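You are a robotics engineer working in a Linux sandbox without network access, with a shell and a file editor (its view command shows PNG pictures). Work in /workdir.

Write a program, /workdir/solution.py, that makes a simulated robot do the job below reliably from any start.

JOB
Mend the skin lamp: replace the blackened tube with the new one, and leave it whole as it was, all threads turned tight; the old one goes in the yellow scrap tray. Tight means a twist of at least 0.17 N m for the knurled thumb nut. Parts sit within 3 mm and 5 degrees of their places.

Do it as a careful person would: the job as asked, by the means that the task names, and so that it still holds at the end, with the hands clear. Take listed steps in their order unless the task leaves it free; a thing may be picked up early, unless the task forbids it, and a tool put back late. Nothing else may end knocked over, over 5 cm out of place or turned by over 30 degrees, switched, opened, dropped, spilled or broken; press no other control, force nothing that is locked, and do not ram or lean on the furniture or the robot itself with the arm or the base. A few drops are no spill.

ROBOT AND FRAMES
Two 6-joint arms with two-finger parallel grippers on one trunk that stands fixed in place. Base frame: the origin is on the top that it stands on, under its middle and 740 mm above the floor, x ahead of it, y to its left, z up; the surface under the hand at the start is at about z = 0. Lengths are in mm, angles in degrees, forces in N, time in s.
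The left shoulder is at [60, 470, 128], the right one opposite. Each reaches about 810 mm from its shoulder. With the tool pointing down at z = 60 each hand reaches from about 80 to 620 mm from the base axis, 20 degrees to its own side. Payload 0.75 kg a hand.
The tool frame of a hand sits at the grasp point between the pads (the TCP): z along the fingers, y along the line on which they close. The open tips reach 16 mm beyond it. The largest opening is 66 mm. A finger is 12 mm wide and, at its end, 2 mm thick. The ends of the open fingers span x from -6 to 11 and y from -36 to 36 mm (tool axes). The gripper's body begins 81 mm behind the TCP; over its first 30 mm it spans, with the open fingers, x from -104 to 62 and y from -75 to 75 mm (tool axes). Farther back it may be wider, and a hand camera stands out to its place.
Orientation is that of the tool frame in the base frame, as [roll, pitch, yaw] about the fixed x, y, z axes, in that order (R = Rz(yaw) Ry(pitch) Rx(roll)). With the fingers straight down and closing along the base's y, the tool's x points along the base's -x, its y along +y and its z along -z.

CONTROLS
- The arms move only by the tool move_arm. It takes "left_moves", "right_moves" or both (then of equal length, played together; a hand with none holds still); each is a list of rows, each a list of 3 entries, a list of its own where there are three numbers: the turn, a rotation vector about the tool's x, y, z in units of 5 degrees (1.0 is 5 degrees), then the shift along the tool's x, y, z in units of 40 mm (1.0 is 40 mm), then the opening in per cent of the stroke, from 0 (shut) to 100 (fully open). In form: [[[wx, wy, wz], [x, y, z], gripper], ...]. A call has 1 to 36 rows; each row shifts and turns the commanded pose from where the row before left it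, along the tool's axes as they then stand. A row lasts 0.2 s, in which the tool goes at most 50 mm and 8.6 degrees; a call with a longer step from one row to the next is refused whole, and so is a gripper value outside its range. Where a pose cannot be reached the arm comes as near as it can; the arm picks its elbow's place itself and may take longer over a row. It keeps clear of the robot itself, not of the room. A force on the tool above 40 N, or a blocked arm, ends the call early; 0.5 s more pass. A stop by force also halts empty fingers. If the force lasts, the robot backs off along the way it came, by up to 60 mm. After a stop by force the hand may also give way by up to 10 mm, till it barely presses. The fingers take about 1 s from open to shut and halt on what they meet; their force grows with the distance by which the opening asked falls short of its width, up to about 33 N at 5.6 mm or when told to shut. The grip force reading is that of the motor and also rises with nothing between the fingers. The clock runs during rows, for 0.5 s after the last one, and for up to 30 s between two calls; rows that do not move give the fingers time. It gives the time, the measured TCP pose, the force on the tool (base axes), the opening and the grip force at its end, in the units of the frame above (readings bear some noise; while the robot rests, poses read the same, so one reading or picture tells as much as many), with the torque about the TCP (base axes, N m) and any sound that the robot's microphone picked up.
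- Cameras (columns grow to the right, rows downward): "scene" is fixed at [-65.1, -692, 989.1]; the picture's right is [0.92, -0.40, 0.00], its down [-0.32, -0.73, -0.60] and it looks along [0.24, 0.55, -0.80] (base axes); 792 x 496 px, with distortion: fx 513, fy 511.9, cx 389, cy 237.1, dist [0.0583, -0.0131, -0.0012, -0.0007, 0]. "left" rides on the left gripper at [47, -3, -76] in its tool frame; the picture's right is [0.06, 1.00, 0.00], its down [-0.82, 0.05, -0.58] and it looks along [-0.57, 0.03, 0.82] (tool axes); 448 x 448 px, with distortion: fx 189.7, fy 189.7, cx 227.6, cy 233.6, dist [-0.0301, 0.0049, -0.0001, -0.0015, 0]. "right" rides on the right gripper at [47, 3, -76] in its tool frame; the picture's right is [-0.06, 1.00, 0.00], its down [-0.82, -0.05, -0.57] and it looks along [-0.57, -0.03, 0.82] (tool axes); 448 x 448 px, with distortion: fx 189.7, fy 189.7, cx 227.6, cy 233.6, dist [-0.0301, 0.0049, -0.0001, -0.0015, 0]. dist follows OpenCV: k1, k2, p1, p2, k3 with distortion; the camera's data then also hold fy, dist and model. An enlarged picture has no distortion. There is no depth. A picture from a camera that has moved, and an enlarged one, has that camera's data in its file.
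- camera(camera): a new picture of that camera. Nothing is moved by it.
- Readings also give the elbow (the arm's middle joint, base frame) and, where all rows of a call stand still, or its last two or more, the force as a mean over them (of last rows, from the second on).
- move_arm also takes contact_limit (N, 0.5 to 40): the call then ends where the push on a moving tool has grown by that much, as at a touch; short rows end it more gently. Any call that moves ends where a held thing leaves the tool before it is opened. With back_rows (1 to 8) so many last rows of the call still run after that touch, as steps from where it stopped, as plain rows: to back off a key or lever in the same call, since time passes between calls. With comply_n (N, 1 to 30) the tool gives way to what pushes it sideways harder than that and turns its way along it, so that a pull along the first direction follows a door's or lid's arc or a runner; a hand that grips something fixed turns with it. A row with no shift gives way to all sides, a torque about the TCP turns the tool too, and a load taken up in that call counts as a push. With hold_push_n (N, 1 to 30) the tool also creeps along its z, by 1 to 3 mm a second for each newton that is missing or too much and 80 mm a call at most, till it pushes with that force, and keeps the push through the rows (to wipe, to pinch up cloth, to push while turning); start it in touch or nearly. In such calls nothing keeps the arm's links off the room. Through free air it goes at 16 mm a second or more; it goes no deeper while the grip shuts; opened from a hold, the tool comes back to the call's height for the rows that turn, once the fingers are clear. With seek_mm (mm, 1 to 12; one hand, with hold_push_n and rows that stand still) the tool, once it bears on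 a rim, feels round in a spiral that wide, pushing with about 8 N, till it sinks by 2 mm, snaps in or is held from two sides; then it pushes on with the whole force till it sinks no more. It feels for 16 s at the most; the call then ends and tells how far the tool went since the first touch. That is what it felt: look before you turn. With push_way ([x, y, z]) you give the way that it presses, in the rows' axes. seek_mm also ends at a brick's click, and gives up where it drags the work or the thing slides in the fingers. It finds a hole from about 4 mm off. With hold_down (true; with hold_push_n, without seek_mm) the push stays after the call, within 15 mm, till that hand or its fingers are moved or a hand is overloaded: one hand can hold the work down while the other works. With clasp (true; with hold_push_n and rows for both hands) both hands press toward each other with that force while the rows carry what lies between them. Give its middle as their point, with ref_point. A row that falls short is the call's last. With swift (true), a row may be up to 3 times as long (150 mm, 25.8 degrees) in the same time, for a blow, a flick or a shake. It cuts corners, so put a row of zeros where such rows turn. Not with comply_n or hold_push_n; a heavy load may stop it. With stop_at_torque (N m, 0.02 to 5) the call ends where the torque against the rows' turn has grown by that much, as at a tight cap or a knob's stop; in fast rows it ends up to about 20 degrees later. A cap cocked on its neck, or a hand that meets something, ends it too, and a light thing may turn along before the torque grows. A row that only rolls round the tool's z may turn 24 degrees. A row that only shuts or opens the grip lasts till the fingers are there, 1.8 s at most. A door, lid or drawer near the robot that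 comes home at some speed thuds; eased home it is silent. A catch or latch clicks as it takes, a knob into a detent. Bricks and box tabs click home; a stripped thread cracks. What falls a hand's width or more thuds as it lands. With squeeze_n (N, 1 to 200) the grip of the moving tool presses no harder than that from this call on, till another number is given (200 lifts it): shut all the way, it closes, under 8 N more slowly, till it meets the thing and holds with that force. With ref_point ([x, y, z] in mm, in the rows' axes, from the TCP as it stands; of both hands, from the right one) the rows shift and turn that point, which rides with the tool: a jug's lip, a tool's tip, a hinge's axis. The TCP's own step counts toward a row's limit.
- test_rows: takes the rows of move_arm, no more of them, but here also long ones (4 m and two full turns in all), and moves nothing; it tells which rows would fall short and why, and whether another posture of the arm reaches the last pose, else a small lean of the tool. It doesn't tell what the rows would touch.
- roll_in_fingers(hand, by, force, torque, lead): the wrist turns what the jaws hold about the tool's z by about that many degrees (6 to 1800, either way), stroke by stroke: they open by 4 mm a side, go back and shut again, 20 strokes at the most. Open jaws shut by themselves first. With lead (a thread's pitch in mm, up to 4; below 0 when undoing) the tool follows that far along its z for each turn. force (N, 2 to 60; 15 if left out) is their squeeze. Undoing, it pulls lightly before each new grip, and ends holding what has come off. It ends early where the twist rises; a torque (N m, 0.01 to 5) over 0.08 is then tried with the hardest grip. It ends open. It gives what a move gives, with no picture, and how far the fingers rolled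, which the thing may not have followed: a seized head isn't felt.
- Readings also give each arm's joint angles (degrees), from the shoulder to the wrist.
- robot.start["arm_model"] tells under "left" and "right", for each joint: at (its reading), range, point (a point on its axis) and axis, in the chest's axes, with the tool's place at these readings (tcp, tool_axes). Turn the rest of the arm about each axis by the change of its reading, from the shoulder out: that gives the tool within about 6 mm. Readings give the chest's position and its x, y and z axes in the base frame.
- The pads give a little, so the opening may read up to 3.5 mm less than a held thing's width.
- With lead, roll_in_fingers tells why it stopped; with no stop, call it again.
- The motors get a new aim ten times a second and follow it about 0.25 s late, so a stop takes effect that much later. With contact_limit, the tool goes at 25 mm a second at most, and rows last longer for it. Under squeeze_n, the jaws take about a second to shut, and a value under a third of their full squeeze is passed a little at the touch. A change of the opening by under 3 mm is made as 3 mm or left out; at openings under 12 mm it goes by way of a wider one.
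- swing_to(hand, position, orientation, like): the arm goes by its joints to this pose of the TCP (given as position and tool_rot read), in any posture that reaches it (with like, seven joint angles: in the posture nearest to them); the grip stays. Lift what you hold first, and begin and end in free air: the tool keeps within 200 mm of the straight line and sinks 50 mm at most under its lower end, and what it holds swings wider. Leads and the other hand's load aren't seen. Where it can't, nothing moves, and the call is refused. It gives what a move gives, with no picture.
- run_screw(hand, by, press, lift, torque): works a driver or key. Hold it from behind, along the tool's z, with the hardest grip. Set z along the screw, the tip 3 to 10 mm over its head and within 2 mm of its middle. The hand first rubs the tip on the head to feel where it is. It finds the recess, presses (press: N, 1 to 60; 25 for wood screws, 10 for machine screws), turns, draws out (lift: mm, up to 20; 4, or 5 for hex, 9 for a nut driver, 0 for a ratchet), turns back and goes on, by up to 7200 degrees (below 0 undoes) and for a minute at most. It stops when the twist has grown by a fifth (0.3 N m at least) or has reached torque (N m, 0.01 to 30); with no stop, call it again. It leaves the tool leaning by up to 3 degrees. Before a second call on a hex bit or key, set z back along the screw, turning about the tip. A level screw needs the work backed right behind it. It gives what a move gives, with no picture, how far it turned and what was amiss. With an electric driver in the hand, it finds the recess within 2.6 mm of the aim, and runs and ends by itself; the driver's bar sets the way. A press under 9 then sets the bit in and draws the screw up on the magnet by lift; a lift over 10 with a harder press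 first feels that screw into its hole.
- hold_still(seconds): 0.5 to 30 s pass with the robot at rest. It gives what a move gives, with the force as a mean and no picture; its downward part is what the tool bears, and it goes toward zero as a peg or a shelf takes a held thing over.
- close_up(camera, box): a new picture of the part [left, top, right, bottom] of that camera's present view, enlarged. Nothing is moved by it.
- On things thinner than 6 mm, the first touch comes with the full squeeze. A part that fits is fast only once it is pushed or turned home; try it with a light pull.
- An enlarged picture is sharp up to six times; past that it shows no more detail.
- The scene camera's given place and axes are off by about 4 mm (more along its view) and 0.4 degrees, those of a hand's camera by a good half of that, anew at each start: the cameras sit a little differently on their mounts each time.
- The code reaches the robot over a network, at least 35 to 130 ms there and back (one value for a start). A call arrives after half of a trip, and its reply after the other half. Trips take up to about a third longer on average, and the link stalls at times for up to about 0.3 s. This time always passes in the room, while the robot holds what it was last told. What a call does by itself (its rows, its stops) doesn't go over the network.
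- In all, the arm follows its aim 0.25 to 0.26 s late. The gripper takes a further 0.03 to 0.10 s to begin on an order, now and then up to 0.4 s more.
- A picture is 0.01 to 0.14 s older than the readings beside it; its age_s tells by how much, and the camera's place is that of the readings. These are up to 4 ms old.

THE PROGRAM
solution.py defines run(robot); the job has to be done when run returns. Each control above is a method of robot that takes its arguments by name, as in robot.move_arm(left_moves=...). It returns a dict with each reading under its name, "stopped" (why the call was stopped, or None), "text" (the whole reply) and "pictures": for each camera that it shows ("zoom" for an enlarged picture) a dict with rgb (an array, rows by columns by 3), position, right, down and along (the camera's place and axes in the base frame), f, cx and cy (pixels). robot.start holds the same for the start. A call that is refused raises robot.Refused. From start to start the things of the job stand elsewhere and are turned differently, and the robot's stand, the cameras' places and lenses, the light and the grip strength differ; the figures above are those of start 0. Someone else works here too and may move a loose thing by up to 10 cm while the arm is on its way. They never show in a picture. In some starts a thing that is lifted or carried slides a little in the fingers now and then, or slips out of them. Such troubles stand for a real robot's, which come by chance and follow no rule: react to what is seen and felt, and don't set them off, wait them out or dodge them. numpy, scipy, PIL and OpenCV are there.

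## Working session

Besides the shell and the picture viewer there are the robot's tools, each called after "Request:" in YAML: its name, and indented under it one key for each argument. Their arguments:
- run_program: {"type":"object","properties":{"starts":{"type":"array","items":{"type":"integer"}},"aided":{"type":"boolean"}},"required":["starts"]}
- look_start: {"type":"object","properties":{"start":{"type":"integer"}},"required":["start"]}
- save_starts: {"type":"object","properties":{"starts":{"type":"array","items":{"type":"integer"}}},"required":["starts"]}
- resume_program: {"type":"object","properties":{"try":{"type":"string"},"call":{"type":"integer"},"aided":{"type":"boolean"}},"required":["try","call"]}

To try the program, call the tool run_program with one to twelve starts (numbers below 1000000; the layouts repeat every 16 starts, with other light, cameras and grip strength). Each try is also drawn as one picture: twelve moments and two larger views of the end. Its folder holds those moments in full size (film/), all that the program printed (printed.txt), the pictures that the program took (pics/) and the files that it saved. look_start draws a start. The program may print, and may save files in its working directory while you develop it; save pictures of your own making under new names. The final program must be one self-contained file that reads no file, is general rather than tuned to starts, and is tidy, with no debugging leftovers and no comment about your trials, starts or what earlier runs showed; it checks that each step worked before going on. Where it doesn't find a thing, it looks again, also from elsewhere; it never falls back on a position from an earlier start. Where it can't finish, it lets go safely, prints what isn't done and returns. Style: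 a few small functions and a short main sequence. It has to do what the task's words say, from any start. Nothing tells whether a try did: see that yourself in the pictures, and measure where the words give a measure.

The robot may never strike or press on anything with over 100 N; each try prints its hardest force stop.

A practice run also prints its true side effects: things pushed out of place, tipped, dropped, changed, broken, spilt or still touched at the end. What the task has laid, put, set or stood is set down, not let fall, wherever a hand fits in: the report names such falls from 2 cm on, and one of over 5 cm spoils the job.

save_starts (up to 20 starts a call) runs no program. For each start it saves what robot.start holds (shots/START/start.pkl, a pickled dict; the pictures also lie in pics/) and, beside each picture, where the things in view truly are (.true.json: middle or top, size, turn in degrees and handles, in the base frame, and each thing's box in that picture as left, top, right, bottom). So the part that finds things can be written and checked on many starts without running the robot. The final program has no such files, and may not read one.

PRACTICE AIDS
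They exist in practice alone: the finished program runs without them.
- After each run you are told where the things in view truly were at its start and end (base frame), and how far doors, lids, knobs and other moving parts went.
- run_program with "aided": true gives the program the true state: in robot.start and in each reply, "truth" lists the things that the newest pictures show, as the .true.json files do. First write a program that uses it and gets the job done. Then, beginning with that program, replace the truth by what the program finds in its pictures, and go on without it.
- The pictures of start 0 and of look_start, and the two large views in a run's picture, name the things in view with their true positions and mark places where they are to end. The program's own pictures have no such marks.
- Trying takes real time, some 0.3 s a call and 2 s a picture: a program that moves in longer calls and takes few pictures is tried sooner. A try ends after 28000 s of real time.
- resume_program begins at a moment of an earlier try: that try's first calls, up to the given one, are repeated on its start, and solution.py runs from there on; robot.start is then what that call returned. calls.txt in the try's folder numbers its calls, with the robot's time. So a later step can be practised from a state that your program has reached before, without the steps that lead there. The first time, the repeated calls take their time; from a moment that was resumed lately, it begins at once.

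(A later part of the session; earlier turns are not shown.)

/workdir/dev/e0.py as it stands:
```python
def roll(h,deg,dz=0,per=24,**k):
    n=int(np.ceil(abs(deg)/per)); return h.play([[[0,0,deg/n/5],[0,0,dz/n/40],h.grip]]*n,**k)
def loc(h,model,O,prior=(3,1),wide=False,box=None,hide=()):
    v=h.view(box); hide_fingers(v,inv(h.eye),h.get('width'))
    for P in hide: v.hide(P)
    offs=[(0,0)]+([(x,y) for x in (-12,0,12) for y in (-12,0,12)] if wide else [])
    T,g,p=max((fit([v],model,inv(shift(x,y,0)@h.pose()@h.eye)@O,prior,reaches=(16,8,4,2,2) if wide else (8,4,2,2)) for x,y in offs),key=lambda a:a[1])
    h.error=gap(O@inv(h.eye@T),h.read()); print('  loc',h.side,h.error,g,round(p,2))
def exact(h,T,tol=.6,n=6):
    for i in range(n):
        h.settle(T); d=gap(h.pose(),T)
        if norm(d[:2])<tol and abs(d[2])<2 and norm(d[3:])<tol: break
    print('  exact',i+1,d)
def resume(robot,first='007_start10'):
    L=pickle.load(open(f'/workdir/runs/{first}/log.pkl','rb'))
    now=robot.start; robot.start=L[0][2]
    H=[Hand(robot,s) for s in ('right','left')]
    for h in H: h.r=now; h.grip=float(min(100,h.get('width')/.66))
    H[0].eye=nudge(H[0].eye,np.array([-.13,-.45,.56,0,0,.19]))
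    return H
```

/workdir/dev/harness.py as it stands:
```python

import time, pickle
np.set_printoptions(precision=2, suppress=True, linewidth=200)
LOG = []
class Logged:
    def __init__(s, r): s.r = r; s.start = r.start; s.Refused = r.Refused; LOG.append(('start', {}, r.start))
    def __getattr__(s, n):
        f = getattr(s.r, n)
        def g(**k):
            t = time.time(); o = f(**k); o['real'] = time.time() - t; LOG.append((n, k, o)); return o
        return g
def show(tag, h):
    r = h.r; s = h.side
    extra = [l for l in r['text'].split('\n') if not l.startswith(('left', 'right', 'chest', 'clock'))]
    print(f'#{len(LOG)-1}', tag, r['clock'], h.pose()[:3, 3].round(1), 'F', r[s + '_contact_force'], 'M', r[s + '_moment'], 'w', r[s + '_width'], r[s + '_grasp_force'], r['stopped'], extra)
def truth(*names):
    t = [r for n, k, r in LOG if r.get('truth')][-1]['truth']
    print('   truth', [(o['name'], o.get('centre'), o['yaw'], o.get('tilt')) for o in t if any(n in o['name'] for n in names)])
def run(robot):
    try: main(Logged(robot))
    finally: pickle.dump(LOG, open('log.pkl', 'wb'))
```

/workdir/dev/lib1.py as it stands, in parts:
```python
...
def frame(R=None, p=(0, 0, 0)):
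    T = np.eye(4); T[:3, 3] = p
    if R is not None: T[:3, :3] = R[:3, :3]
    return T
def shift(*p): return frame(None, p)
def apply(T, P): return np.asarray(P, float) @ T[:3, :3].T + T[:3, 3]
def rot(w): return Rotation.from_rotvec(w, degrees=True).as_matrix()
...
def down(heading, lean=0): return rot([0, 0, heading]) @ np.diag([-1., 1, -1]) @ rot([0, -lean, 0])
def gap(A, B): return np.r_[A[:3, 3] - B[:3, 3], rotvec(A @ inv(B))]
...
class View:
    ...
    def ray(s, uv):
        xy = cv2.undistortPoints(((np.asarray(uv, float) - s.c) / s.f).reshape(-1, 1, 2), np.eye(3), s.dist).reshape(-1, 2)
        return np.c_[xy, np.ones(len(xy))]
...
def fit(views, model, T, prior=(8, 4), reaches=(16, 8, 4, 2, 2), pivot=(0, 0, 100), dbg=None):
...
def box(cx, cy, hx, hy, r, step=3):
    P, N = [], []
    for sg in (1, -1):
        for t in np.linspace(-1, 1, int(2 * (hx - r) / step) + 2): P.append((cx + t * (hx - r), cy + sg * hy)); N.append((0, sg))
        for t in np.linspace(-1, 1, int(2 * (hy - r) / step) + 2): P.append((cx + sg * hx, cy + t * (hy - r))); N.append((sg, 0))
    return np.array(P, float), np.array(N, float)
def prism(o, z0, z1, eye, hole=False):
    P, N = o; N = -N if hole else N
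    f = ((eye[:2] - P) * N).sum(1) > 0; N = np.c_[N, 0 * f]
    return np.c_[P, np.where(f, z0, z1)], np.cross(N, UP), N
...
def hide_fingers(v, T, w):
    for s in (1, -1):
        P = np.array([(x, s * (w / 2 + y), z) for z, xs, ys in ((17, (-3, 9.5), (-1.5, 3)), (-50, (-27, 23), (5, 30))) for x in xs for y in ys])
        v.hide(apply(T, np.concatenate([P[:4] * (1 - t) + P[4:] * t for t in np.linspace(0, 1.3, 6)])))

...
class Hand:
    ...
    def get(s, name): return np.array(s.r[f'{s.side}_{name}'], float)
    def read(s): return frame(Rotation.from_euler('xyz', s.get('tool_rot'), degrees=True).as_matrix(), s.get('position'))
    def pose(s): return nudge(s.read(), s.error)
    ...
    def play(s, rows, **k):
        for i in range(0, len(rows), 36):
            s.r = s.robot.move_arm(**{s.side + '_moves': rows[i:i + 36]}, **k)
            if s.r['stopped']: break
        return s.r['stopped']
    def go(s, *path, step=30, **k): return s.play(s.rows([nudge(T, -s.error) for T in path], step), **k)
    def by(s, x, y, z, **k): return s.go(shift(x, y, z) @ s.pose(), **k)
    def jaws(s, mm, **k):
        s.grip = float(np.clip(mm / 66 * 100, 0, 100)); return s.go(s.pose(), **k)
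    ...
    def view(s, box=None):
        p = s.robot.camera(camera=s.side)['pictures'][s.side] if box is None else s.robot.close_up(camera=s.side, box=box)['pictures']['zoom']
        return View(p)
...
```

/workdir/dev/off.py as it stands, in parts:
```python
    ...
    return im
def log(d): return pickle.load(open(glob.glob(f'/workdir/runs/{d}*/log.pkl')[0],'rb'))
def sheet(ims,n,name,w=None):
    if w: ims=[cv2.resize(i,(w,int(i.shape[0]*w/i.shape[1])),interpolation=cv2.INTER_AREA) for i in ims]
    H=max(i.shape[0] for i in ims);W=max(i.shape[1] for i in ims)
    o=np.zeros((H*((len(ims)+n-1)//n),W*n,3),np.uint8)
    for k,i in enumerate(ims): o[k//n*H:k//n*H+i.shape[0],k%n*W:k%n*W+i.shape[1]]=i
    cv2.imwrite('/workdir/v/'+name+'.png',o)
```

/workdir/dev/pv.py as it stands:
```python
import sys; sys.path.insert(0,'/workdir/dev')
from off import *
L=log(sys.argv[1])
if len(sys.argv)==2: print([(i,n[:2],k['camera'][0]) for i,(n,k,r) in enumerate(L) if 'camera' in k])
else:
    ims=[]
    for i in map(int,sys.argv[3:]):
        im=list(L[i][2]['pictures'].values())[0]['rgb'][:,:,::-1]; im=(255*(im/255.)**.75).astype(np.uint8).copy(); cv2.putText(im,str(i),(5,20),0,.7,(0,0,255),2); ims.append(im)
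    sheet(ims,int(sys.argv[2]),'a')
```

View /workdir/v/a.png

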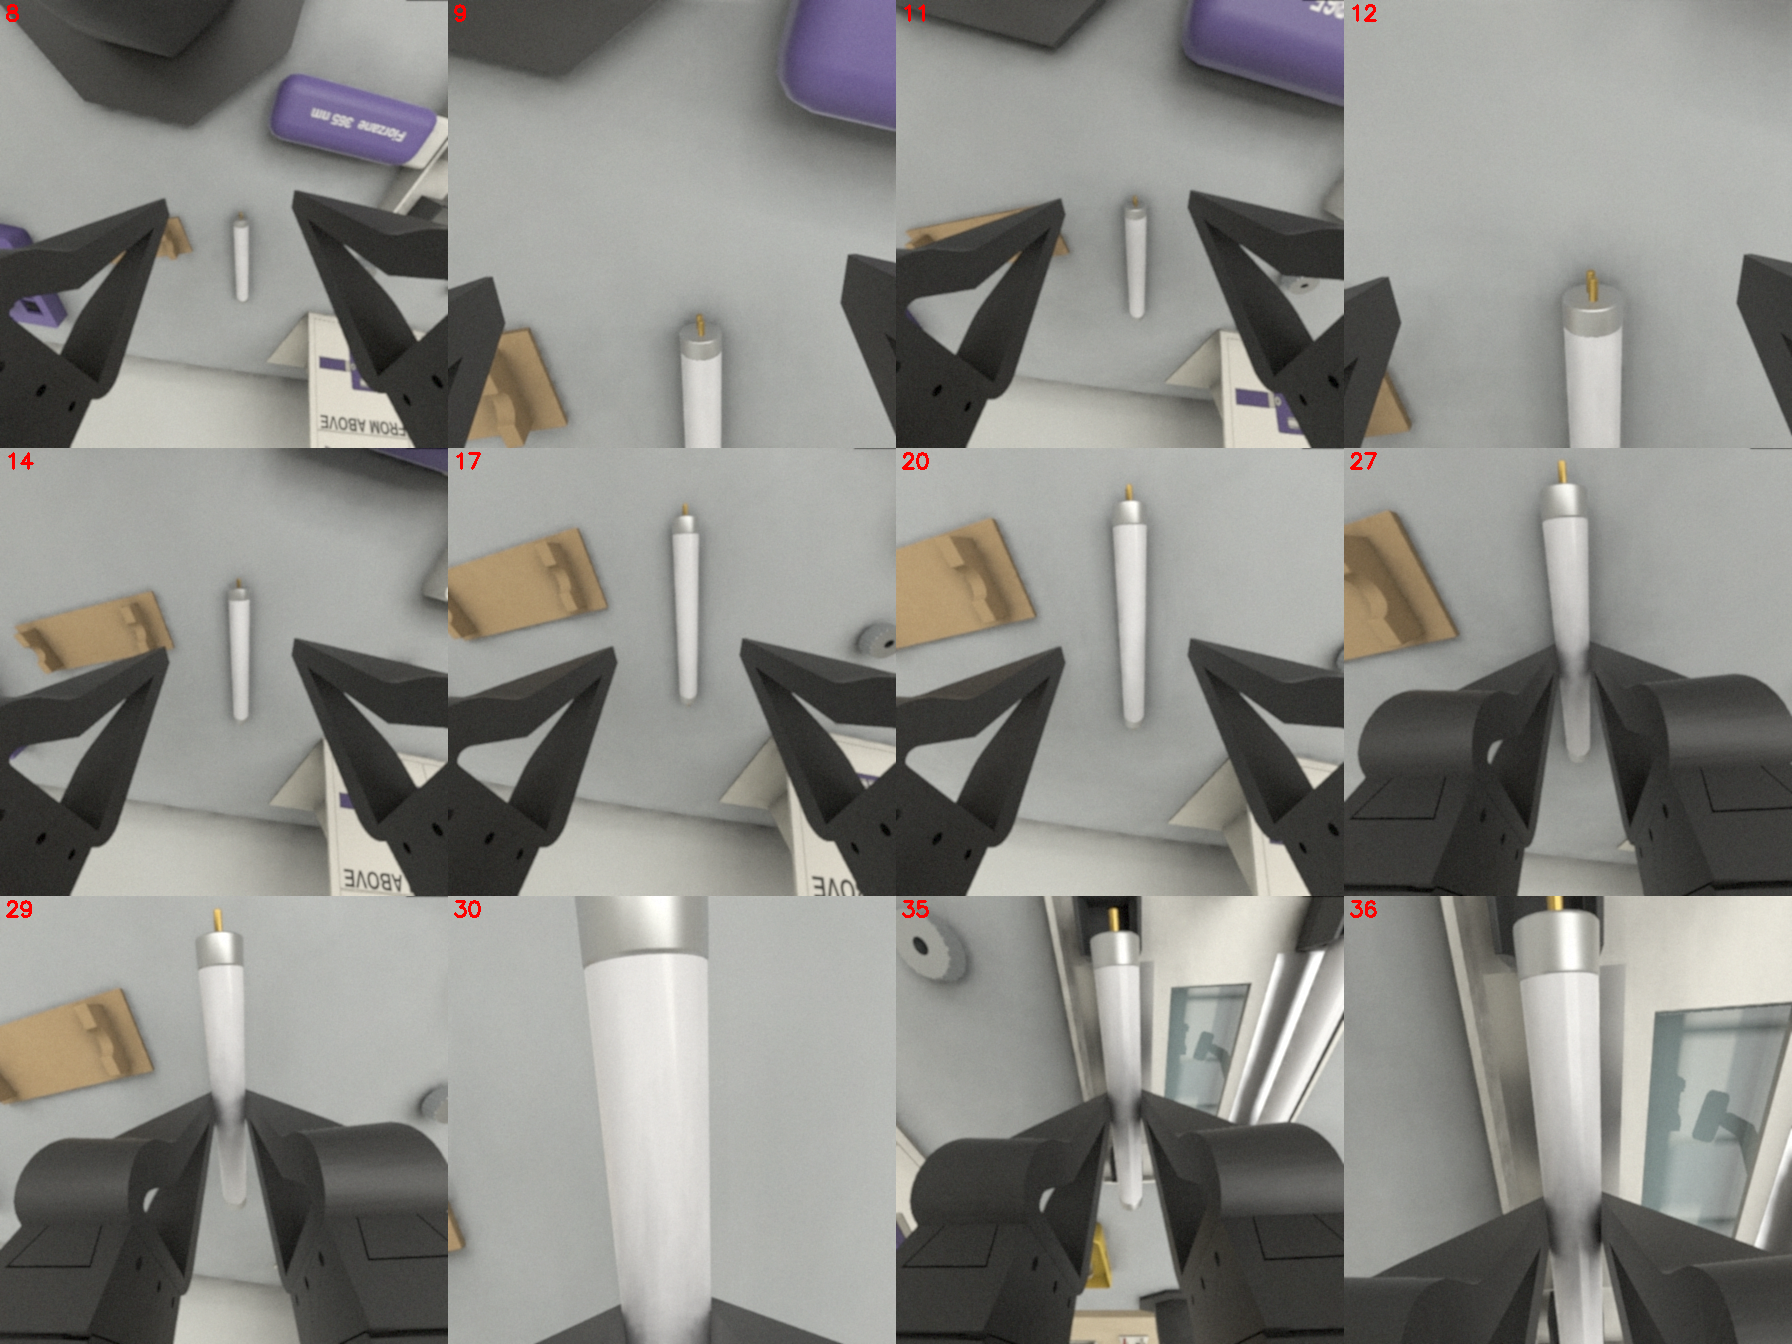

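```bash
cd /workdir; python3 - <<'E'
import re
s=open('dev/off.py').read()
s=s.replace("def log(d): return pickle.load(open(glob.glob(f'/workdir/runs/{d}*/log.pkl')[0],'rb'))","""def log(d):
    L=pickle.load(open(glob.glob(f'/workdir/runs/{d}*/log.pkl')[0],'rb')); last={}
    for n,k,r in L:
        if 'right_position' in r: last={a:b for a,b in r.items() if a.startswith(('left_','right_','chest'))}
        else: r.update(last)
    return L""")
open('dev/off.py','w').write(s)
E
python3 dev/t1.py
```

```text
14 104 1.0 tool [-45.25   7.81  80.59] [1.   0.02 0.08] truth [-41.94  -4.25  79.74] [1.   0.01 0.  ] res [np.float64(-0.08), np.float64(0.05)]
17 100 0.9615384615384616 tool [-4.97  7.55 69.11] [1.   0.02 0.08] truth [-2.66 -3.35 68.78] [1.   0.01 0.  ] res [np.float64(-0.13), np.float64(0.23)]
20 104 1.0 tool [-3.28  4.15 36.35] [1.   0.02 0.04] truth [-1.43 -4.19 38.69] [1. 0. 0.] res [np.float64(-0.04), np.float64(0.02)]
27 76 0.9156626506024096 tool [-3.66 -0.19  8.92] [1.   0.01 0.06] truth [-2.47 -6.22  9.32] [ 1.   -0.01  0.01] res [np.float64(-0.04), np.float64(0.12)]
29 61 0.7261904761904762 tool [-3.27 -0.3   9.61] [1.   0.   0.08] truth [-2.52 -7.59  9.38] [ 1.   -0.02  0.03] res [np.float64(-0.02), np.float64(0.05)]
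35 68 0.8095238095238095 tool [-3.63  0.01  8.95] [1.   0.   0.06] truth [-4.48  2.6   8.81] [ 1.   -0.01 -0.01] res [np.float64(-0.06), np.float64(0.1)]
```

```bash
cd /workdir; tail -2 runs/010*/calls.txt; cat > dev/e.py <<'E'
def main(robot):
    LAMP=frame(rot([0,0,91]),[131,-135.5,0])
    h,l=resume(robot); h.error=np.array([0.12,7.97,0.52,0.99,-2.93,3.8]); h.grip=0
    H=frame(rot([0,-3.5,0]),(-3.5,0,9))
    G=frame(down(91),apply(LAMP,[0,-50,30]))@inv(H)
    exact(h,shift(0,0,20)@G); loc(h,body,LAMP); exact(h,shift(0,0,20)@G);  h.view(); truth('new','body')
    h.by(0,0,-35,step=2,contact_limit=6); show('touch',h); print(gap(h.pose(),G)); h.view(); truth('new','body')
    for n in (10,18,25):
        h.play([[[0,0,0],[0,0,0],0]]*8,hold_push_n=n); show('push',h); print(gap(h.pose(),G)); h.view(); truth('new','body')
    h.jaws(26); show('open',h); h.view(); truth('new','body'); h.by(0,0,50); h.view(); truth('tube','body')
    h.view([150,20,310,180]);h.view([280,20,440,180])
    h.grip=100
    h.go(frame(down(90),(200,-300,150)),frame(down(45),(350,-500,150)),frame(down(0),(370,-690,150)))
    C=frame(rot([0,0,0]),(416,-698,-22))
    loc(h,cover,C,(10,5),True); loc(h,cover,C,(10,5),True)
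    G=C@frame(down(0),(0,0,65))@shift(-3,0,0)
    exact(h,shift(0,0,25)@G,1,2); loc(h,cover,C); exact(h,shift(0,0,25)@G); h.by(0,0,-25,step=6); h.jaws(0,squeeze_n=200); show('hood',h); h.view()
    h.by(0,0,80); h.view(); truth('cover')
    h.error=np.array([0.12,7.97,0.52,0.99,-2.93,3.8])
    h.go(frame(down(45),(350,-500,130)),frame(down(90),(200,-300,130)),frame(down(91),(131,-270,130)),step=20); h.view(); truth('cover','body')
    h.go(frame(down(91),(131,-200,130))); h.view(); truth('cover','body')
    exact(h,frame(down(91),(131,-135,115))); h.view(); truth('cover','body'); h.view([130,100,330,300]); robot.close_up(camera='scene',box=[410,175,570,320]); show('end',h)
E
cat dev/lib1.py dev/harness.py dev/e0.py dev/e.py > solution.py
```

```text
276 343.0 s camera
277 343.1 s close_up
```

Request:
resume_program:
  try: "010_start10"
  call: 277
  aided: true

```text
start 10: the program ran to its end; ended at 392 s after 41 calls; force stops 0; side effects: w lamp front is still touched; picture: runs/011_start10/film.png
truly, at the start (base frame, mm): lamp front cover middle [134.0, -130.0, 43.0], turned -90.0 degrees; white tube middle [84.0, -130.0, 30.0], turned -90.0 degrees; new tube middle [302.0, -351.0, 8.0], turned -165.0 degrees; knurled thumb nut middle [134.0, -43.0, 53.0], turned -90.0 degrees; knurled thumb nut middle [134.0, -217.0, 53.0], turned -90.0 degrees; blackened tube middle [184.0, -130.0, 30.0], turned -90.0 degrees; yellow scrap tray top [254.0, 160.0, 4.0], turned -90.0 degrees; lens tissue box middle [559.0, 420.0, 25.0], turned -79.0 degrees; tube packing rest middle [306.0, -488.0, 10.0], turned -66.0 degrees; skin lamp body middle [134.0, -198.0, 28.0], turned -90.0 degrees; leaflet middle [476.0, -16.0, 133.0], turned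 -91.0 degrees; yellow scrap tray middle [254.0, 160.0, 14.0], turned -90.0 degrees; drying beads tub middle [559.0, 800.0, 45.0], turned -102.0 degrees
truly, at the end (base frame, mm): lamp front cover middle [131.0, -138.0, 92.0], turned -90.0 degrees; white tube middle [81.0, -136.0, 30.0], turned -89.0 degrees; new tube middle [181.0, -134.0, 30.0], turned -89.0 degrees; knurled thumb nut middle [272.0, -51.0, 8.0], turned -161.0 degrees; knurled thumb nut middle [272.0, -203.0, 8.0], turned -162.0 degrees; blackened tube middle [253.0, 159.0, 12.0], turned -92.0 degrees; yellow scrap tray top [261.0, 160.0, 4.0], turned -90.0 degrees; skin lamp body middle [132.0, -202.0, 28.0], turned -89.0 degrees; yellow scrap tray middle [261.0, 160.0, 14.0], turned -90.0 degrees; leaflet middle [476.0, -16.0, 133.0], turned -91.0 degrees; lens tissue box middle [559.0, 420.0, 25.0], turned -79.0 degrees; tube packing rest middle [306.0, -488.0, 10.0], turned -66.0 degrees
t ["stopped in row 14 (right hand): the force on the tool changed by as much as was asked; the commanded pose now lies on the row's line, as far along as the tool got"]
[ 0.88  0.11 -0.22  0.35  0.02  0.05]
   truth [('new tube', [181.0, -133.0, 30.0], -89.0, 94), ('skin lamp body', [132.0, -203.0, 28.0], -89.0, 0)]
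#9 push 356.7 [ 182.  -137.5   39. ] F [-0.7, 0.0, 10.2] M [-0.27, -0.02, 0.04] w 14.3 33.1 None []
[ 0.98  0.11 -0.22  0.65  0.12  0.06]
   truth [('new tube', [181.0, -133.0, 30.0], -89.0, 94), ('skin lamp body', [132.0, -203.0, 28.0], -89.0, 0)]
#11 push 358.9 [ 182.1 -137.6   38.8] F [-1.2, -4.9, 21.1] M [-0.14, -0.04, 0.04] w 14.3 33.3 None ['heard: snap']
[ 1.08  0.01 -0.42  0.85  0.13  0.07]
   truth [('new tube', [181.0, -133.0, 30.0], -89.0, 94), ('skin lamp body', [132.0, -203.0, 28.0], -89.0, 0)]
#13 push 361.1 [ 182.5 -137.3   37.8] F [-1.9, -5.8, 28.5] M [-0.39, 0.02, 0.09] w 14.3 33.3 None []
[ 1.48  0.31 -1.42  1.25  0.04  0.09]
   truth [('new tube', [181.0, -133.0, 30.0], -89.0, 94), ('skin lamp body', [132.0, -202.0, 28.0], -89.0, 0)]
#15 open 362.1 [ 181.2 -137.4   30.7] F [-1.0, -1.7, 13.8] M [-0.17, 0.01, -0.04] w 25.9 0.0 None []
   truth [('new tube', [181.0, -134.0, 30.0], -89.0, 94), ('skin lamp body', [132.0, -202.0, 28.0], -89.0, 0)]
   truth [('white tube', [81.0, -136.0, 30.0], -89.0, 0), ('new tube', [181.0, -134.0, 30.0], -89.0, 94), ('blackened tube', [253.0, 159.0, 12.0], -92.0, 39), ('skin lamp body', [132.0, -202.0, 28.0], -89.0, 0), ('tube packing rest', [306.0, -488.0, 10.0], -66.0, 0)]
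  loc right [-5.22 -6.05  1.11 -4.59  0.36  3.28] 450 0.86
  loc right [-4.98 -5.84  1.29 -4.69  0.41  3.24] 444 0.85
  exact 2 [ 1.02 -0.54 -0.71  0.    0.08 -0.05]
  loc right [-4.31 -4.02  0.48 -4.58  0.19  3.75] 316 0.81
  exact 1 [-0.41 -0.22  0.58  0.02 -0.06 -0.05]
#29 hood 378.6 [ 418.9 -698.1   43.7] F [-3.9, 3.5, 1.6] M [-0.47, -0.53, -0.06] w 47.2 32.9 None []
   truth [('lamp front cover', [410.0, -695.0, 86.0], 179.0, 2)]
   truth [('lamp front cover', [149.0, -271.0, 106.0], -90.0, 5), ('skin lamp body', [132.0, -202.0, 28.0], -89.0, 0)]
   truth [('lamp front cover', [121.0, -217.0, 99.0], -91.0, 3), ('skin lamp body', [132.0, -202.0, 28.0], -89.0, 0)]
  exact 2 [ 0.02 -0.23 -1.18 -0.16 -0.22  0.07]
   truth [('lamp front cover', [131.0, -138.0, 92.0], -90.0, 1), ('skin lamp body', [132.0, -202.0, 28.0], -89.0, 0)]
#41 end 391.6 [ 131.  -135.2  113.8] F [0.2, 4.3, 2.4] M [-0.26, 0.02, 0.05] w 47.2 32.6 None []
```

```bash
cd /workdir; python3 dev/pv.py 011; python3 dev/pv.py 011 4 18 19 20 30 35 37 40 41; tail -1 runs/011*/calls.txt
```

```text
[(4, 'ca', 'r'), (6, 'ca', 'r'), (8, 'ca', 'r'), (10, 'ca', 'r'), (12, 'ca', 'r'), (14, 'ca', 'r'), (16, 'ca', 'r'), (18, 'ca', 'r'), (19, 'cl', 'r'), (20, 'cl', 'r'), (22, 'ca', 'r'), (23, 'ca', 'r'), (26, 'ca', 'r'), (30, 'ca', 'r'), (32, 'ca', 'r'), (34, 'ca', 'r'), (36, 'ca', 'r'), (39, 'ca', 'r'), (40, 'cl', 'r'), (41, 'cl', 's')]
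318 391.8 s close_upTraceback (most recent call last):
  File "/workdir/dev/pv.py", line 8, in <module>
    im=list(L[i][2]['pictures'].values())[0]['rgb'][:,:,::-1]; im=(255*(im/255.)**.75).astype(np.uint8).copy(); cv2.putText(im,str(i),(5,20),0,.7,(0,0,255),2); ims.append(im)
       ~~~~~~~~~~~~~~~~~~~~~~~~~~~~~~~~~~^^^
IndexError: list index out of range
```

View /workdir/v/a.png

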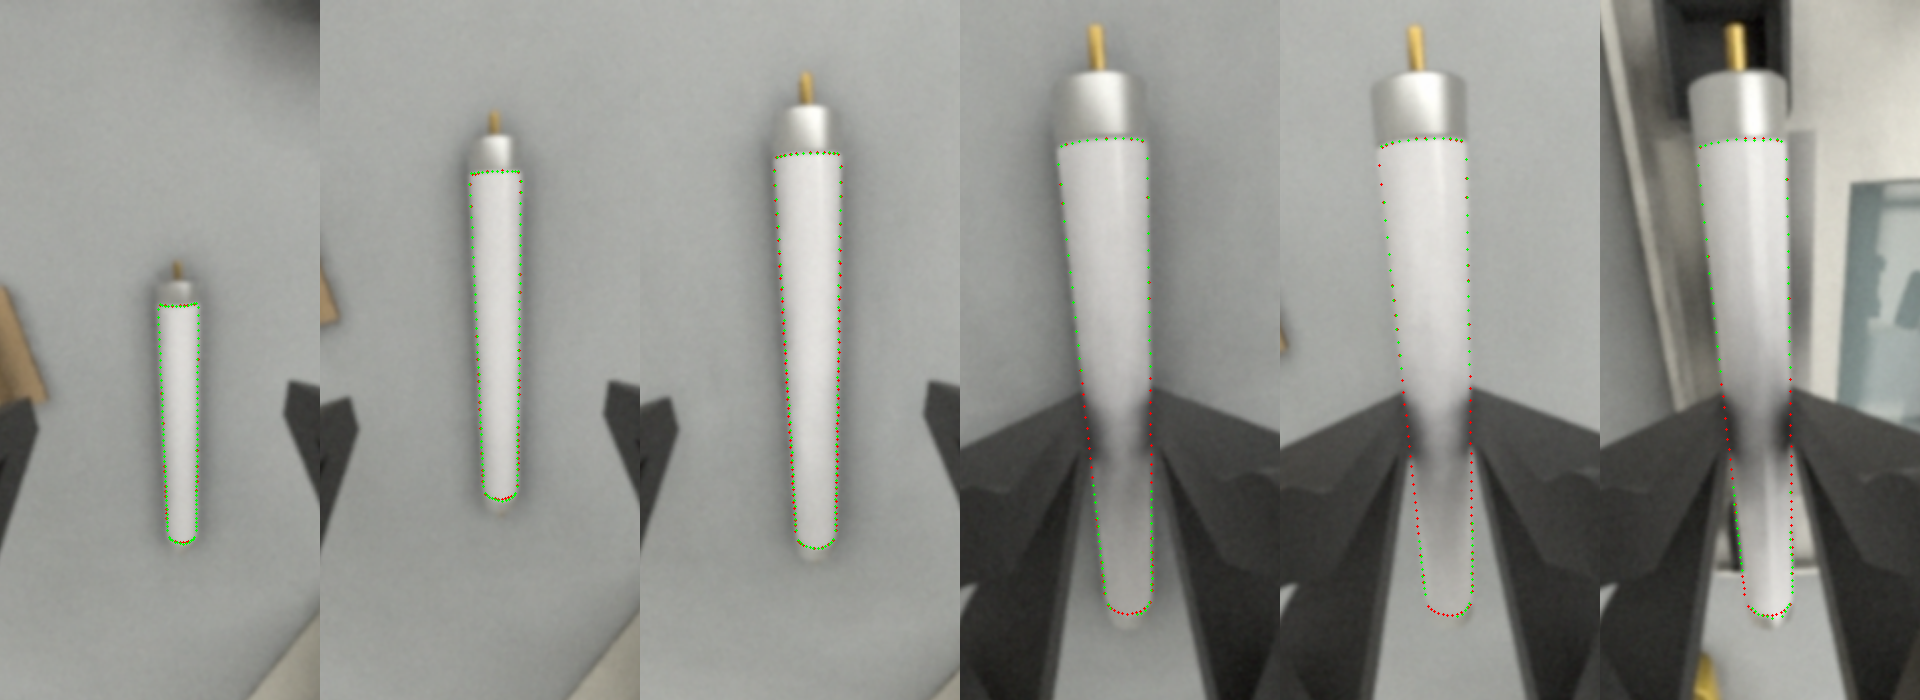

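```bash
cd /workdir; python3 dev/pv.py 011 4 18 19 20 30 34 36 39 40
```

```text
(no output)
```

View /workdir/v/a.png

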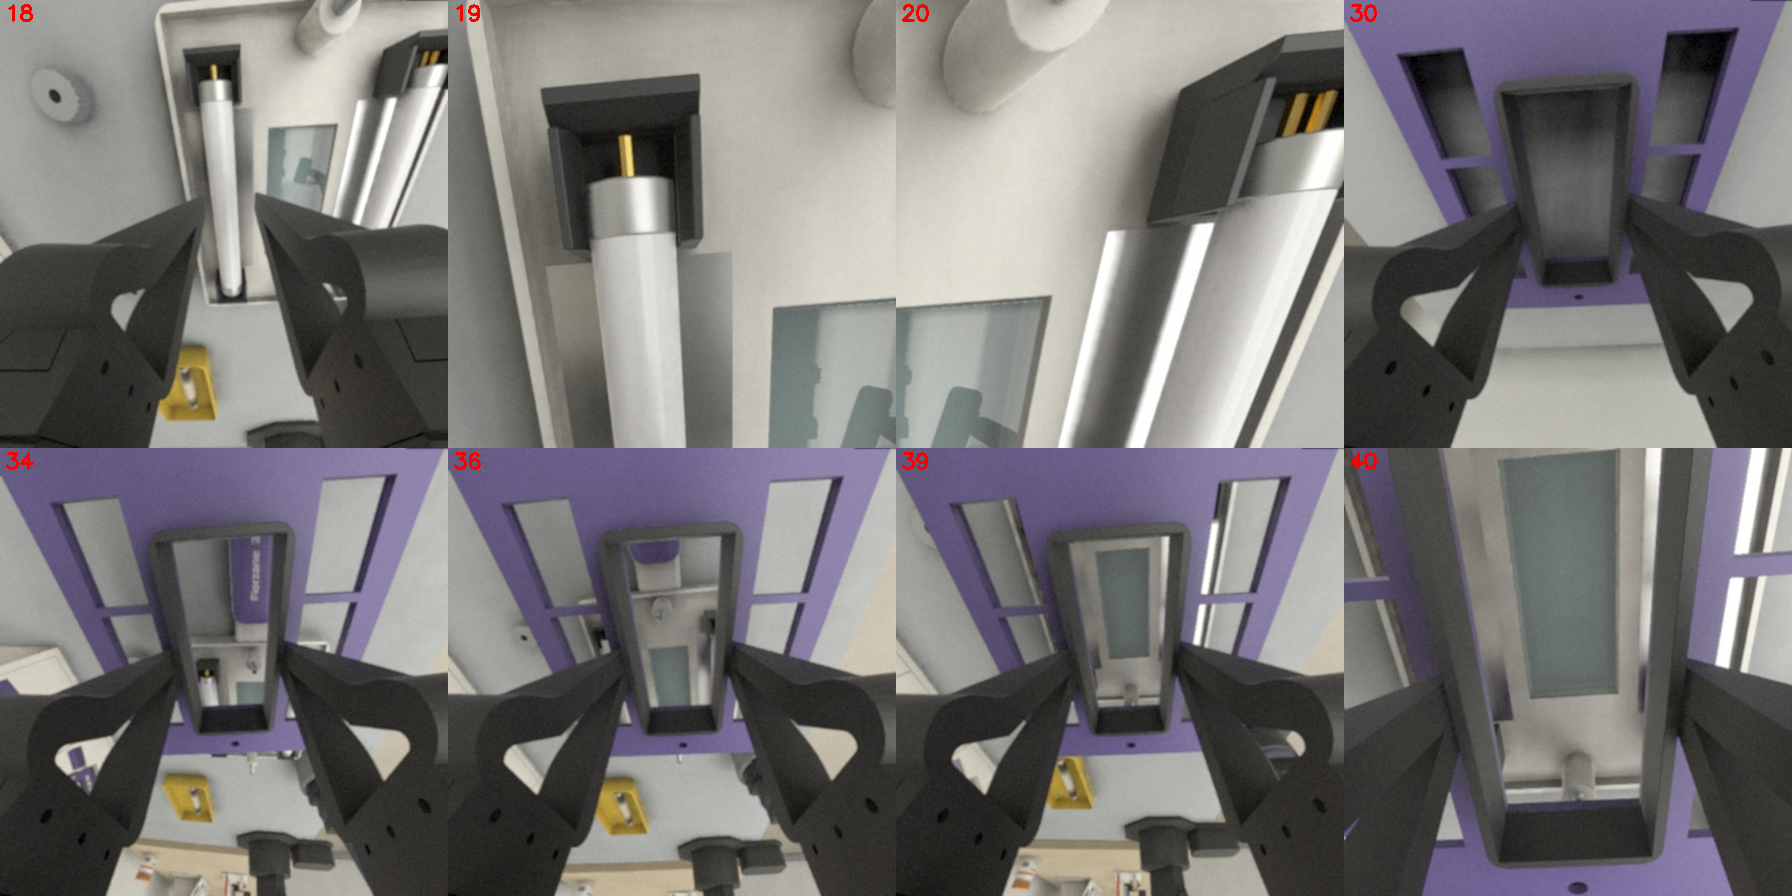

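```bash
cd /workdir; cat >> dev/e0.py <<'E'
def lens(eye): return [(*prism(box(0, 0, 47, 21, 2, 1), 14, 14, eye), 'light', -2.5)]
def inhand(h,v,model,H,prior=(4,3)):
    hide_fingers(v,inv(h.eye),h.get('width'))
    T,g,p=fit([v],model,inv(h.eye)@H,prior); print('  inhand',gap(h.eye@T,H),g,round(p,2)); return h.eye@T
def hole(h,plane_z):
    v=h.view([170,130,290,250]); hide_fingers(v,inv(h.eye),h.get('width'))
    g=v.maps['light']; m=((g<np.median(g[v.blind==0])-.6)&(v.blind==0)).astype(np.uint8)
    n,lab,st,c=cv2.connectedComponentsWithStats(m)
    i=min((i for i in range(1,n) if 300<st[i,4]<6000),key=lambda i:norm(c[i]-224))
    d=h.eye[:3,:3]@v.ray(c[i])[0]; o=h.eye[:3,3]; P=o+d*(plane_z-o[2])/d[2]; print('  hole',P,st[i]); return P
def still(h,n,**k): return h.play([[[0,0,0],[0,0,0],h.grip]]*n,**k)
E
cat > dev/e.py <<'E'
def main(robot):
    LAMP=frame(rot([0,0,91]),[131,-135,0])
    h,l=resume(robot); h.error=np.array([0.12,7.97,0.52,0.99,-2.93,3.8]); h.grip=0
    H=inv(frame(down(0),(0,0,65))@shift(-3,0,0))
    H=inhand(h,h.view(),cover,H); loc(h,lens,LAMP,(4,4,4,.5,.5,.5),box=[110,70,340,300])
    for i in range(2):
        exact(h,shift(0,0,19)@LAMP@inv(H),.5); H=inhand(h,h.view(),cover,H); loc(h,lens,LAMP,(4,4,4,.5,.5,.5),box=[110,70,340,300]); print('off',gap(h.pose()@H,LAMP)); truth('cover','body')
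    h.by(0,0,-35,step=2,contact_limit=6); show('touch',h); H=inhand(h,h.view(),cover,H); print('off',gap(h.pose()@H,LAMP)); truth('cover','body')
    if gap(h.pose()@H,LAMP)[2]>3:
        still(h,8,hold_push_n=10,seek_mm=4); show('seek',h); H=inhand(h,h.view(),cover,H); print('off',gap(h.pose()@H,LAMP)); truth('cover','body')
    loc(h,lens,LAMP,(4,4,4,.5,.5,.5),box=[110,70,340,300]); print('off',gap(h.pose()@H,LAMP))
    h.jaws(66); h.by(0,0,60); loc(h,cover,LAMP); truth('cover','body'); e0=h.error.copy()
    N=np.array([272,-203,16.])
    for i in range(2):
        exact(h,frame(down(90),N+[0,0,25])@shift(-3,0,0),1,2); N=apply(h.pose(),hole(h,h.pose()[2,3]-16)); print(N)
    h.jaws(34); exact(h,frame(down(90),N+[0,0,25])@shift(-3,0,0)); h.by(0,0,-35,step=2,contact_limit=6); show('table',h)
    h.jaws(0,squeeze_n=15); show('nut',h); h.by(0,0,70); P=hole(h,0); truth('nut')
    G=frame(down(90),apply(LAMP,[-87,0,72]))@shift(*-P)
    for i in range(2):
        exact(h,shift(0,0,5)@G,.5); loc(h,cover,LAMP); print('off',gap(h.pose(),G)); truth('nut','cover')
    h.by(0,0,-25,step=2,contact_limit=6); show('stud',h); print('off',gap(h.pose(),G)); hole(h,0); truth('nut')
    if gap(h.pose(),G)[2]>-3:
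        still(h,8,hold_push_n=8,seek_mm=3); show('seek',h); print('off',gap(h.pose(),G)); hole(h,0); truth('nut')
    h.view(); truth('nut','cover'); show('end',h)
E
cat dev/lib1.py dev/harness.py dev/e0.py dev/e.py > solution.py; sed -i "s/('left', 'right', 'chest', 'clock')/('left', 'right', 'chest', 'clock','stopped')/; s/r\['stopped'\], extra)/(r['stopped'] or '')[:70], extra)/" dev/harness.py solution.py
```

```text
(no output)
```

Request:
resume_program:
  try: "011_start10"
  call: 318
  aided: true

```text
start 10: the program ran to its end; ended at 458 s after 42 calls; force stops 0; side effects: w lamp nut2 is still touched; picture: runs/012_start10/film.png
truly, at the start (base frame, mm): lamp front cover middle [134.0, -130.0, 43.0], turned -90.0 degrees; white tube middle [84.0, -130.0, 30.0], turned -90.0 degrees; new tube middle [302.0, -351.0, 8.0], turned -165.0 degrees; knurled thumb nut middle [134.0, -43.0, 53.0], turned -90.0 degrees; knurled thumb nut middle [134.0, -217.0, 53.0], turned -90.0 degrees; blackened tube middle [184.0, -130.0, 30.0], turned -90.0 degrees; yellow scrap tray top [254.0, 160.0, 4.0], turned -90.0 degrees; lens tissue box middle [559.0, 420.0, 25.0], turned -79.0 degrees; tube packing rest middle [306.0, -488.0, 10.0], turned -66.0 degrees; skin lamp body middle [134.0, -198.0, 28.0], turned -90.0 degrees; leaflet middle [476.0, -16.0, 133.0], turned -91.0 degrees; yellow scrap tray middle [254.0, 160.0, 14.0], turned -90.0 degrees; drying beads tub middle [559.0, 800.0, 45.0], turned -102.0 degrees
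truly, at the end (base frame, mm): lamp front cover middle [131.0, -135.0, 43.0], turned -88.0 degrees; white tube middle [80.0, -136.0, 30.0], turned -88.0 degrees; new tube middle [180.0, -132.0, 30.0], turned -88.0 degrees; knurled thumb nut middle [272.0, -51.0, 8.0], turned -161.0 degrees; knurled thumb nut middle [158.0, -204.0, 53.0], turned -161.0 degrees; blackened tube middle [253.0, 159.0, 12.0], turned -92.0 degrees; yellow scrap tray top [261.0, 160.0, 4.0], turned -90.0 degrees; skin lamp body middle [133.0, -201.0, 28.0], turned -88.0 degrees; yellow scrap tray middle [261.0, 160.0, 14.0], turned -90.0 degrees; tube packing rest middle [306.0, -488.0, 10.0], turned -66.0 degrees; leaflet middle [476.0, -16.0, 133.0], turned -91.0 degrees; lens tissue box middle [559.0, 420.0, 25.0], turned -79.0 degrees
ont cover', [131.0, -135.0, 43.0], -88.0, 0), ('skin lamp body', [133.0, -201.0, 28.0], -88.0, 0)]
  loc right [-0.32  6.67  0.47  2.25 -3.4   2.39] 145 0.55
off [ 1.1  -0.78 -0.69  0.83  0.12 -0.09]
  loc right [-0.18  7.79  0.73  1.42 -3.59  2.18] 315 0.73
   truth [('lamp front cover', [131.0, -135.0, 43.0], -88.0, 0), ('skin lamp body', [133.0, -201.0, 28.0], -88.0, 0)]
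  exact 2 [ 0.72  0.69 -0.07 -0.02  0.03  0.03]
  hole [ 0.83  1.03 24.93] [ 207  239   42   40 1318]
[ 271.68 -200.14   16.  ]
  exact 1 [ 0.45  0.33 -1.07 -0.12 -0.17  0.03]
  hole [ 3.76  0.3  23.93] [ 200  224   44   41 1395]
[ 271.89 -200.62   16.01]
  exact 1 [-0.27 -0.09  1.82 -0.11 -0.26 -0.07]
#26 table 436.4 [ 271.6 -198.3   17. ] F [1.2, 0.7, 0.4] M [0.14, -0.42, 0.06] w 34.3 0.8 stopped in row 16 (right hand): the force on the tool changed by as mu []
#27 nut 437.7 [ 270.  -200.6   17.4] F [-2.1, -3.5, -0.7] M [0.24, -0.13, -0.05] w 23.4 12.7  []
  hole [18.12 23.91  0.  ] [ 409  119   35  136 2913]
   truth [('knurled thumb nut', [272.0, -51.0, 8.0], -161.0, 0), ('knurled thumb nut', [271.0, -207.0, 70.0], -161.0, 2)]
  exact 4 [ 0.29 -0.34 -1.17 -0.19 -0.06 -0.38]
  loc right [-1.01  6.42  0.34  1.07 -3.47  2.65] 110 0.47
off [-0.54 -1.71  3.44 -0.55  0.05  0.08]
   truth [('lamp front cover', [131.0, -135.0, 43.0], -88.0, 0), ('knurled thumb nut', [272.0, -51.0, 8.0], -161.0, 0), ('knurled thumb nut', [158.0, -207.0, 67.0], -161.0, 1)]
  exact 4 [-0.34 -0.01 -0.26  0.05  0.05  0.02]
  loc right [-0.62  2.54  0.43  1.59 -3.38  2.72] 134 0.57
off [ 0.05 -3.89  4.83  0.56  0.15  0.11]
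   truth [('lamp front cover', [131.0, -135.0, 43.0], -88.0, 0), ('knurled thumb nut', [272.0, -51.0, 8.0], -161.0, 0), ('knurled thumb nut', [158.0, -205.0, 68.0], -161.0, 2)]
#40 stud 458.0 [ 156.8 -207.    61.1] F [0.9, 3.9, -1.1] M [0.23, -0.18, 0.01] w 23.4 12.9 stopped in row 11 (right hand): the force on the tool changed by as mu []
off [  0.35  -3.09 -10.87   0.87   0.16  -0.08]
  hole [ 2.26 -0.12  0.  ] [ 195  313   52   44 1767]
   truth [('knurled thumb nut', [272.0, -51.0, 8.0], -161.0, 0), ('knurled thumb nut', [158.0, -204.0, 53.0], -161.0, 0)]
   truth [('lamp front cover', [131.0, -135.0, 43.0], -88.0, 0), ('knurled thumb nut', [272.0, -51.0, 8.0], -161.0, 0), ('knurled thumb nut', [158.0, -204.0, 53.0], -161.0, 0)]
#42 end 458.0 [ 156.8 -207.    61.1] F [0.9, 3.9, -1.1] M [0.23, -0.18, 0.01] w 23.4 12.9 stopped in row 11 (right hand): the force on the tool changed by as mu []
```

```bash
cd /workdir; head -22 runs/012*/printed.txt | cut -c1-230; python3 dev/pv.py 012
```

```text
  inhand [ 0.76 -0.02  0.7  -0.03  0.39  0.21] 233 0.75
  loc right [ 0.87  7.22  0.74  2.01 -3.06  3.2 ] 245 0.93
  exact 2 [-0.3  -0.19  0.61  0.04 -0.02  0.06]
  inhand [ 0.03 -0.02 -0.05  0.02  0.    0.03] 230 0.74
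  loc right [-0.37  7.    0.84  2.53 -3.17  3.43] 173 0.66
off [-1.38  0.19 19.73  0.55 -0.14  0.27]
   truth [('lamp front cover', [129.0, -134.0, 63.0], -89.0, 1), ('skin lamp body', [132.0, -202.0, 28.0], -89.0, 0)]
  exact 2 [ 0.35 -0.25 -1.04 -0.15  0.15  0.13]
  inhand [-0.04  0.    0.05 -0.01 -0.03 -0.01] 235 0.76
  loc right [-0.3   6.59  1.04  2.84 -3.38  3.2 ] 163 0.62
off [ 0.46 -0.41 18.11  0.2  -0.03 -0.08]
   truth [('lamp front cover', [131.0, -134.0, 62.0], -89.0, 1), ('skin lamp body', [132.0, -203.0, 28.0], -89.0, 0)]
#11 touch 401.9 [ 130.9 -133.7   77.3] F [-0.5, -0.1, -4.0] M [0.27, -0.02, -0.02] w 47.2 33.2 stopped in row 5 (right hand): the force on the tool changed by as muc []
  inhand [-0.98  0.11 -0.06 -0.12 -1.01 -0.12] 227 0.73
off [-0.19 -1.3  11.69  0.81  0.2  -0.09]
   truth [('lamp front cover', [131.0, -136.0, 55.0], -89.0, 1), ('skin lamp body', [132.0, -203.0, 28.0], -89.0, 0)]
#13 seek 420.1 [ 132.2 -133.2   63.6] F [-1.0, 9.0, 10.3] M [-0.05, 0.13, -0.2] w 47.2 32.7  ['the right tool went since the first touch: [1.1, -0.4, -1.9]']
  inhand [ 1.49 -0.3  -1.98  0.33  1.28 -0.02] 223 0.73
off [ 1.14 -0.23 -0.14  1.39  0.15  0.74]
   truth [('lamp front cover', [131.0, -135.0, 43.0], -88.0, 0), ('skin lamp body', [133.0, -201.0, 28.0], -88.0, 0)]
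  loc right [-0.32  6.67  0.47  2.25 -3.4   2.39] 145 0.55
off [ 1.1  -0.78 -0.69  0.83  0.12 -0.09]
[(1, 'ca', 'r'), (2, 'cl', 'r'), (5, 'ca', 'r'), (6, 'cl', 'r'), (9, 'ca', 'r'), (10, 'cl', 'r'), (12, 'ca', 'r'), (14, 'ca', 'r'), (15, 'cl', 'r'), (18, 'ca', 'r'), (21, 'cl', 'r'), (23, 'cl', 'r'), (29, 'cl', 'r'), (34, 'ca', 'r'), (39, 'ca', 'r'), (41, 'cl', 'r'), (42, 'ca', 'r')]
```

```bash
cd /workdir; python3 dev/pv.py 012 4 10 15 18 21 29 39 41 12; tail -1 runs/012*/calls.txt
sed -i 's/norm(c\[i\]-224)/norm(c[i]-[220,335])/' dev/e0.py
cat > dev/e.py <<'E'
def main(robot):
    LAMP=frame(rot([0,0,92]),[130.5,-134.5,0])
    h,l=resume(robot); h.error=np.array([-.2,7.8,0.7,1.4,-3.5,3.2]); h.grip=0
    h.by(0,0,40); h.go(frame(down(10),(134,-215,100))); P=hole(h,0)
    G=frame(down(92),apply(LAMP,[-87,0,72]))@shift(*-P); h.go(shift(0,0,25)@G); loc(h,cover,LAMP,wide=True)
    for i in range(2):
        exact(h,shift(0,0,5)@G,.5); loc(h,cover,LAMP); print('off',gap(h.pose(),G)); truth('nut','cover')
    h.by(0,0,-25,step=2,contact_limit=6); show('stud',h); print('off',gap(h.pose(),G)); hole(h,0); truth('nut')
    if gap(h.pose(),G)[2]>-3:
        still(h,8,hold_push_n=8,seek_mm=3); show('seek',h); print('off',gap(h.pose(),G)); hole(h,0); truth('nut')
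    print(h.get('joint angles'))
    for i in range(8):
        h.jaws(32); roll(h,-165-h.get('joint angles')[6]); h.jaws(0); show('grip',h)
        roll(h,330,.9,per=16,stop_at_torque=.15); show('turn',h); print(h.get('joint angles')[6]); h.view(); truth('nut','cover')
        if h.r['stopped']: break
E
cat dev/lib1.py dev/harness.py dev/e0.py dev/e.py > solution.py
```

```text
360 458.1 s camera
```

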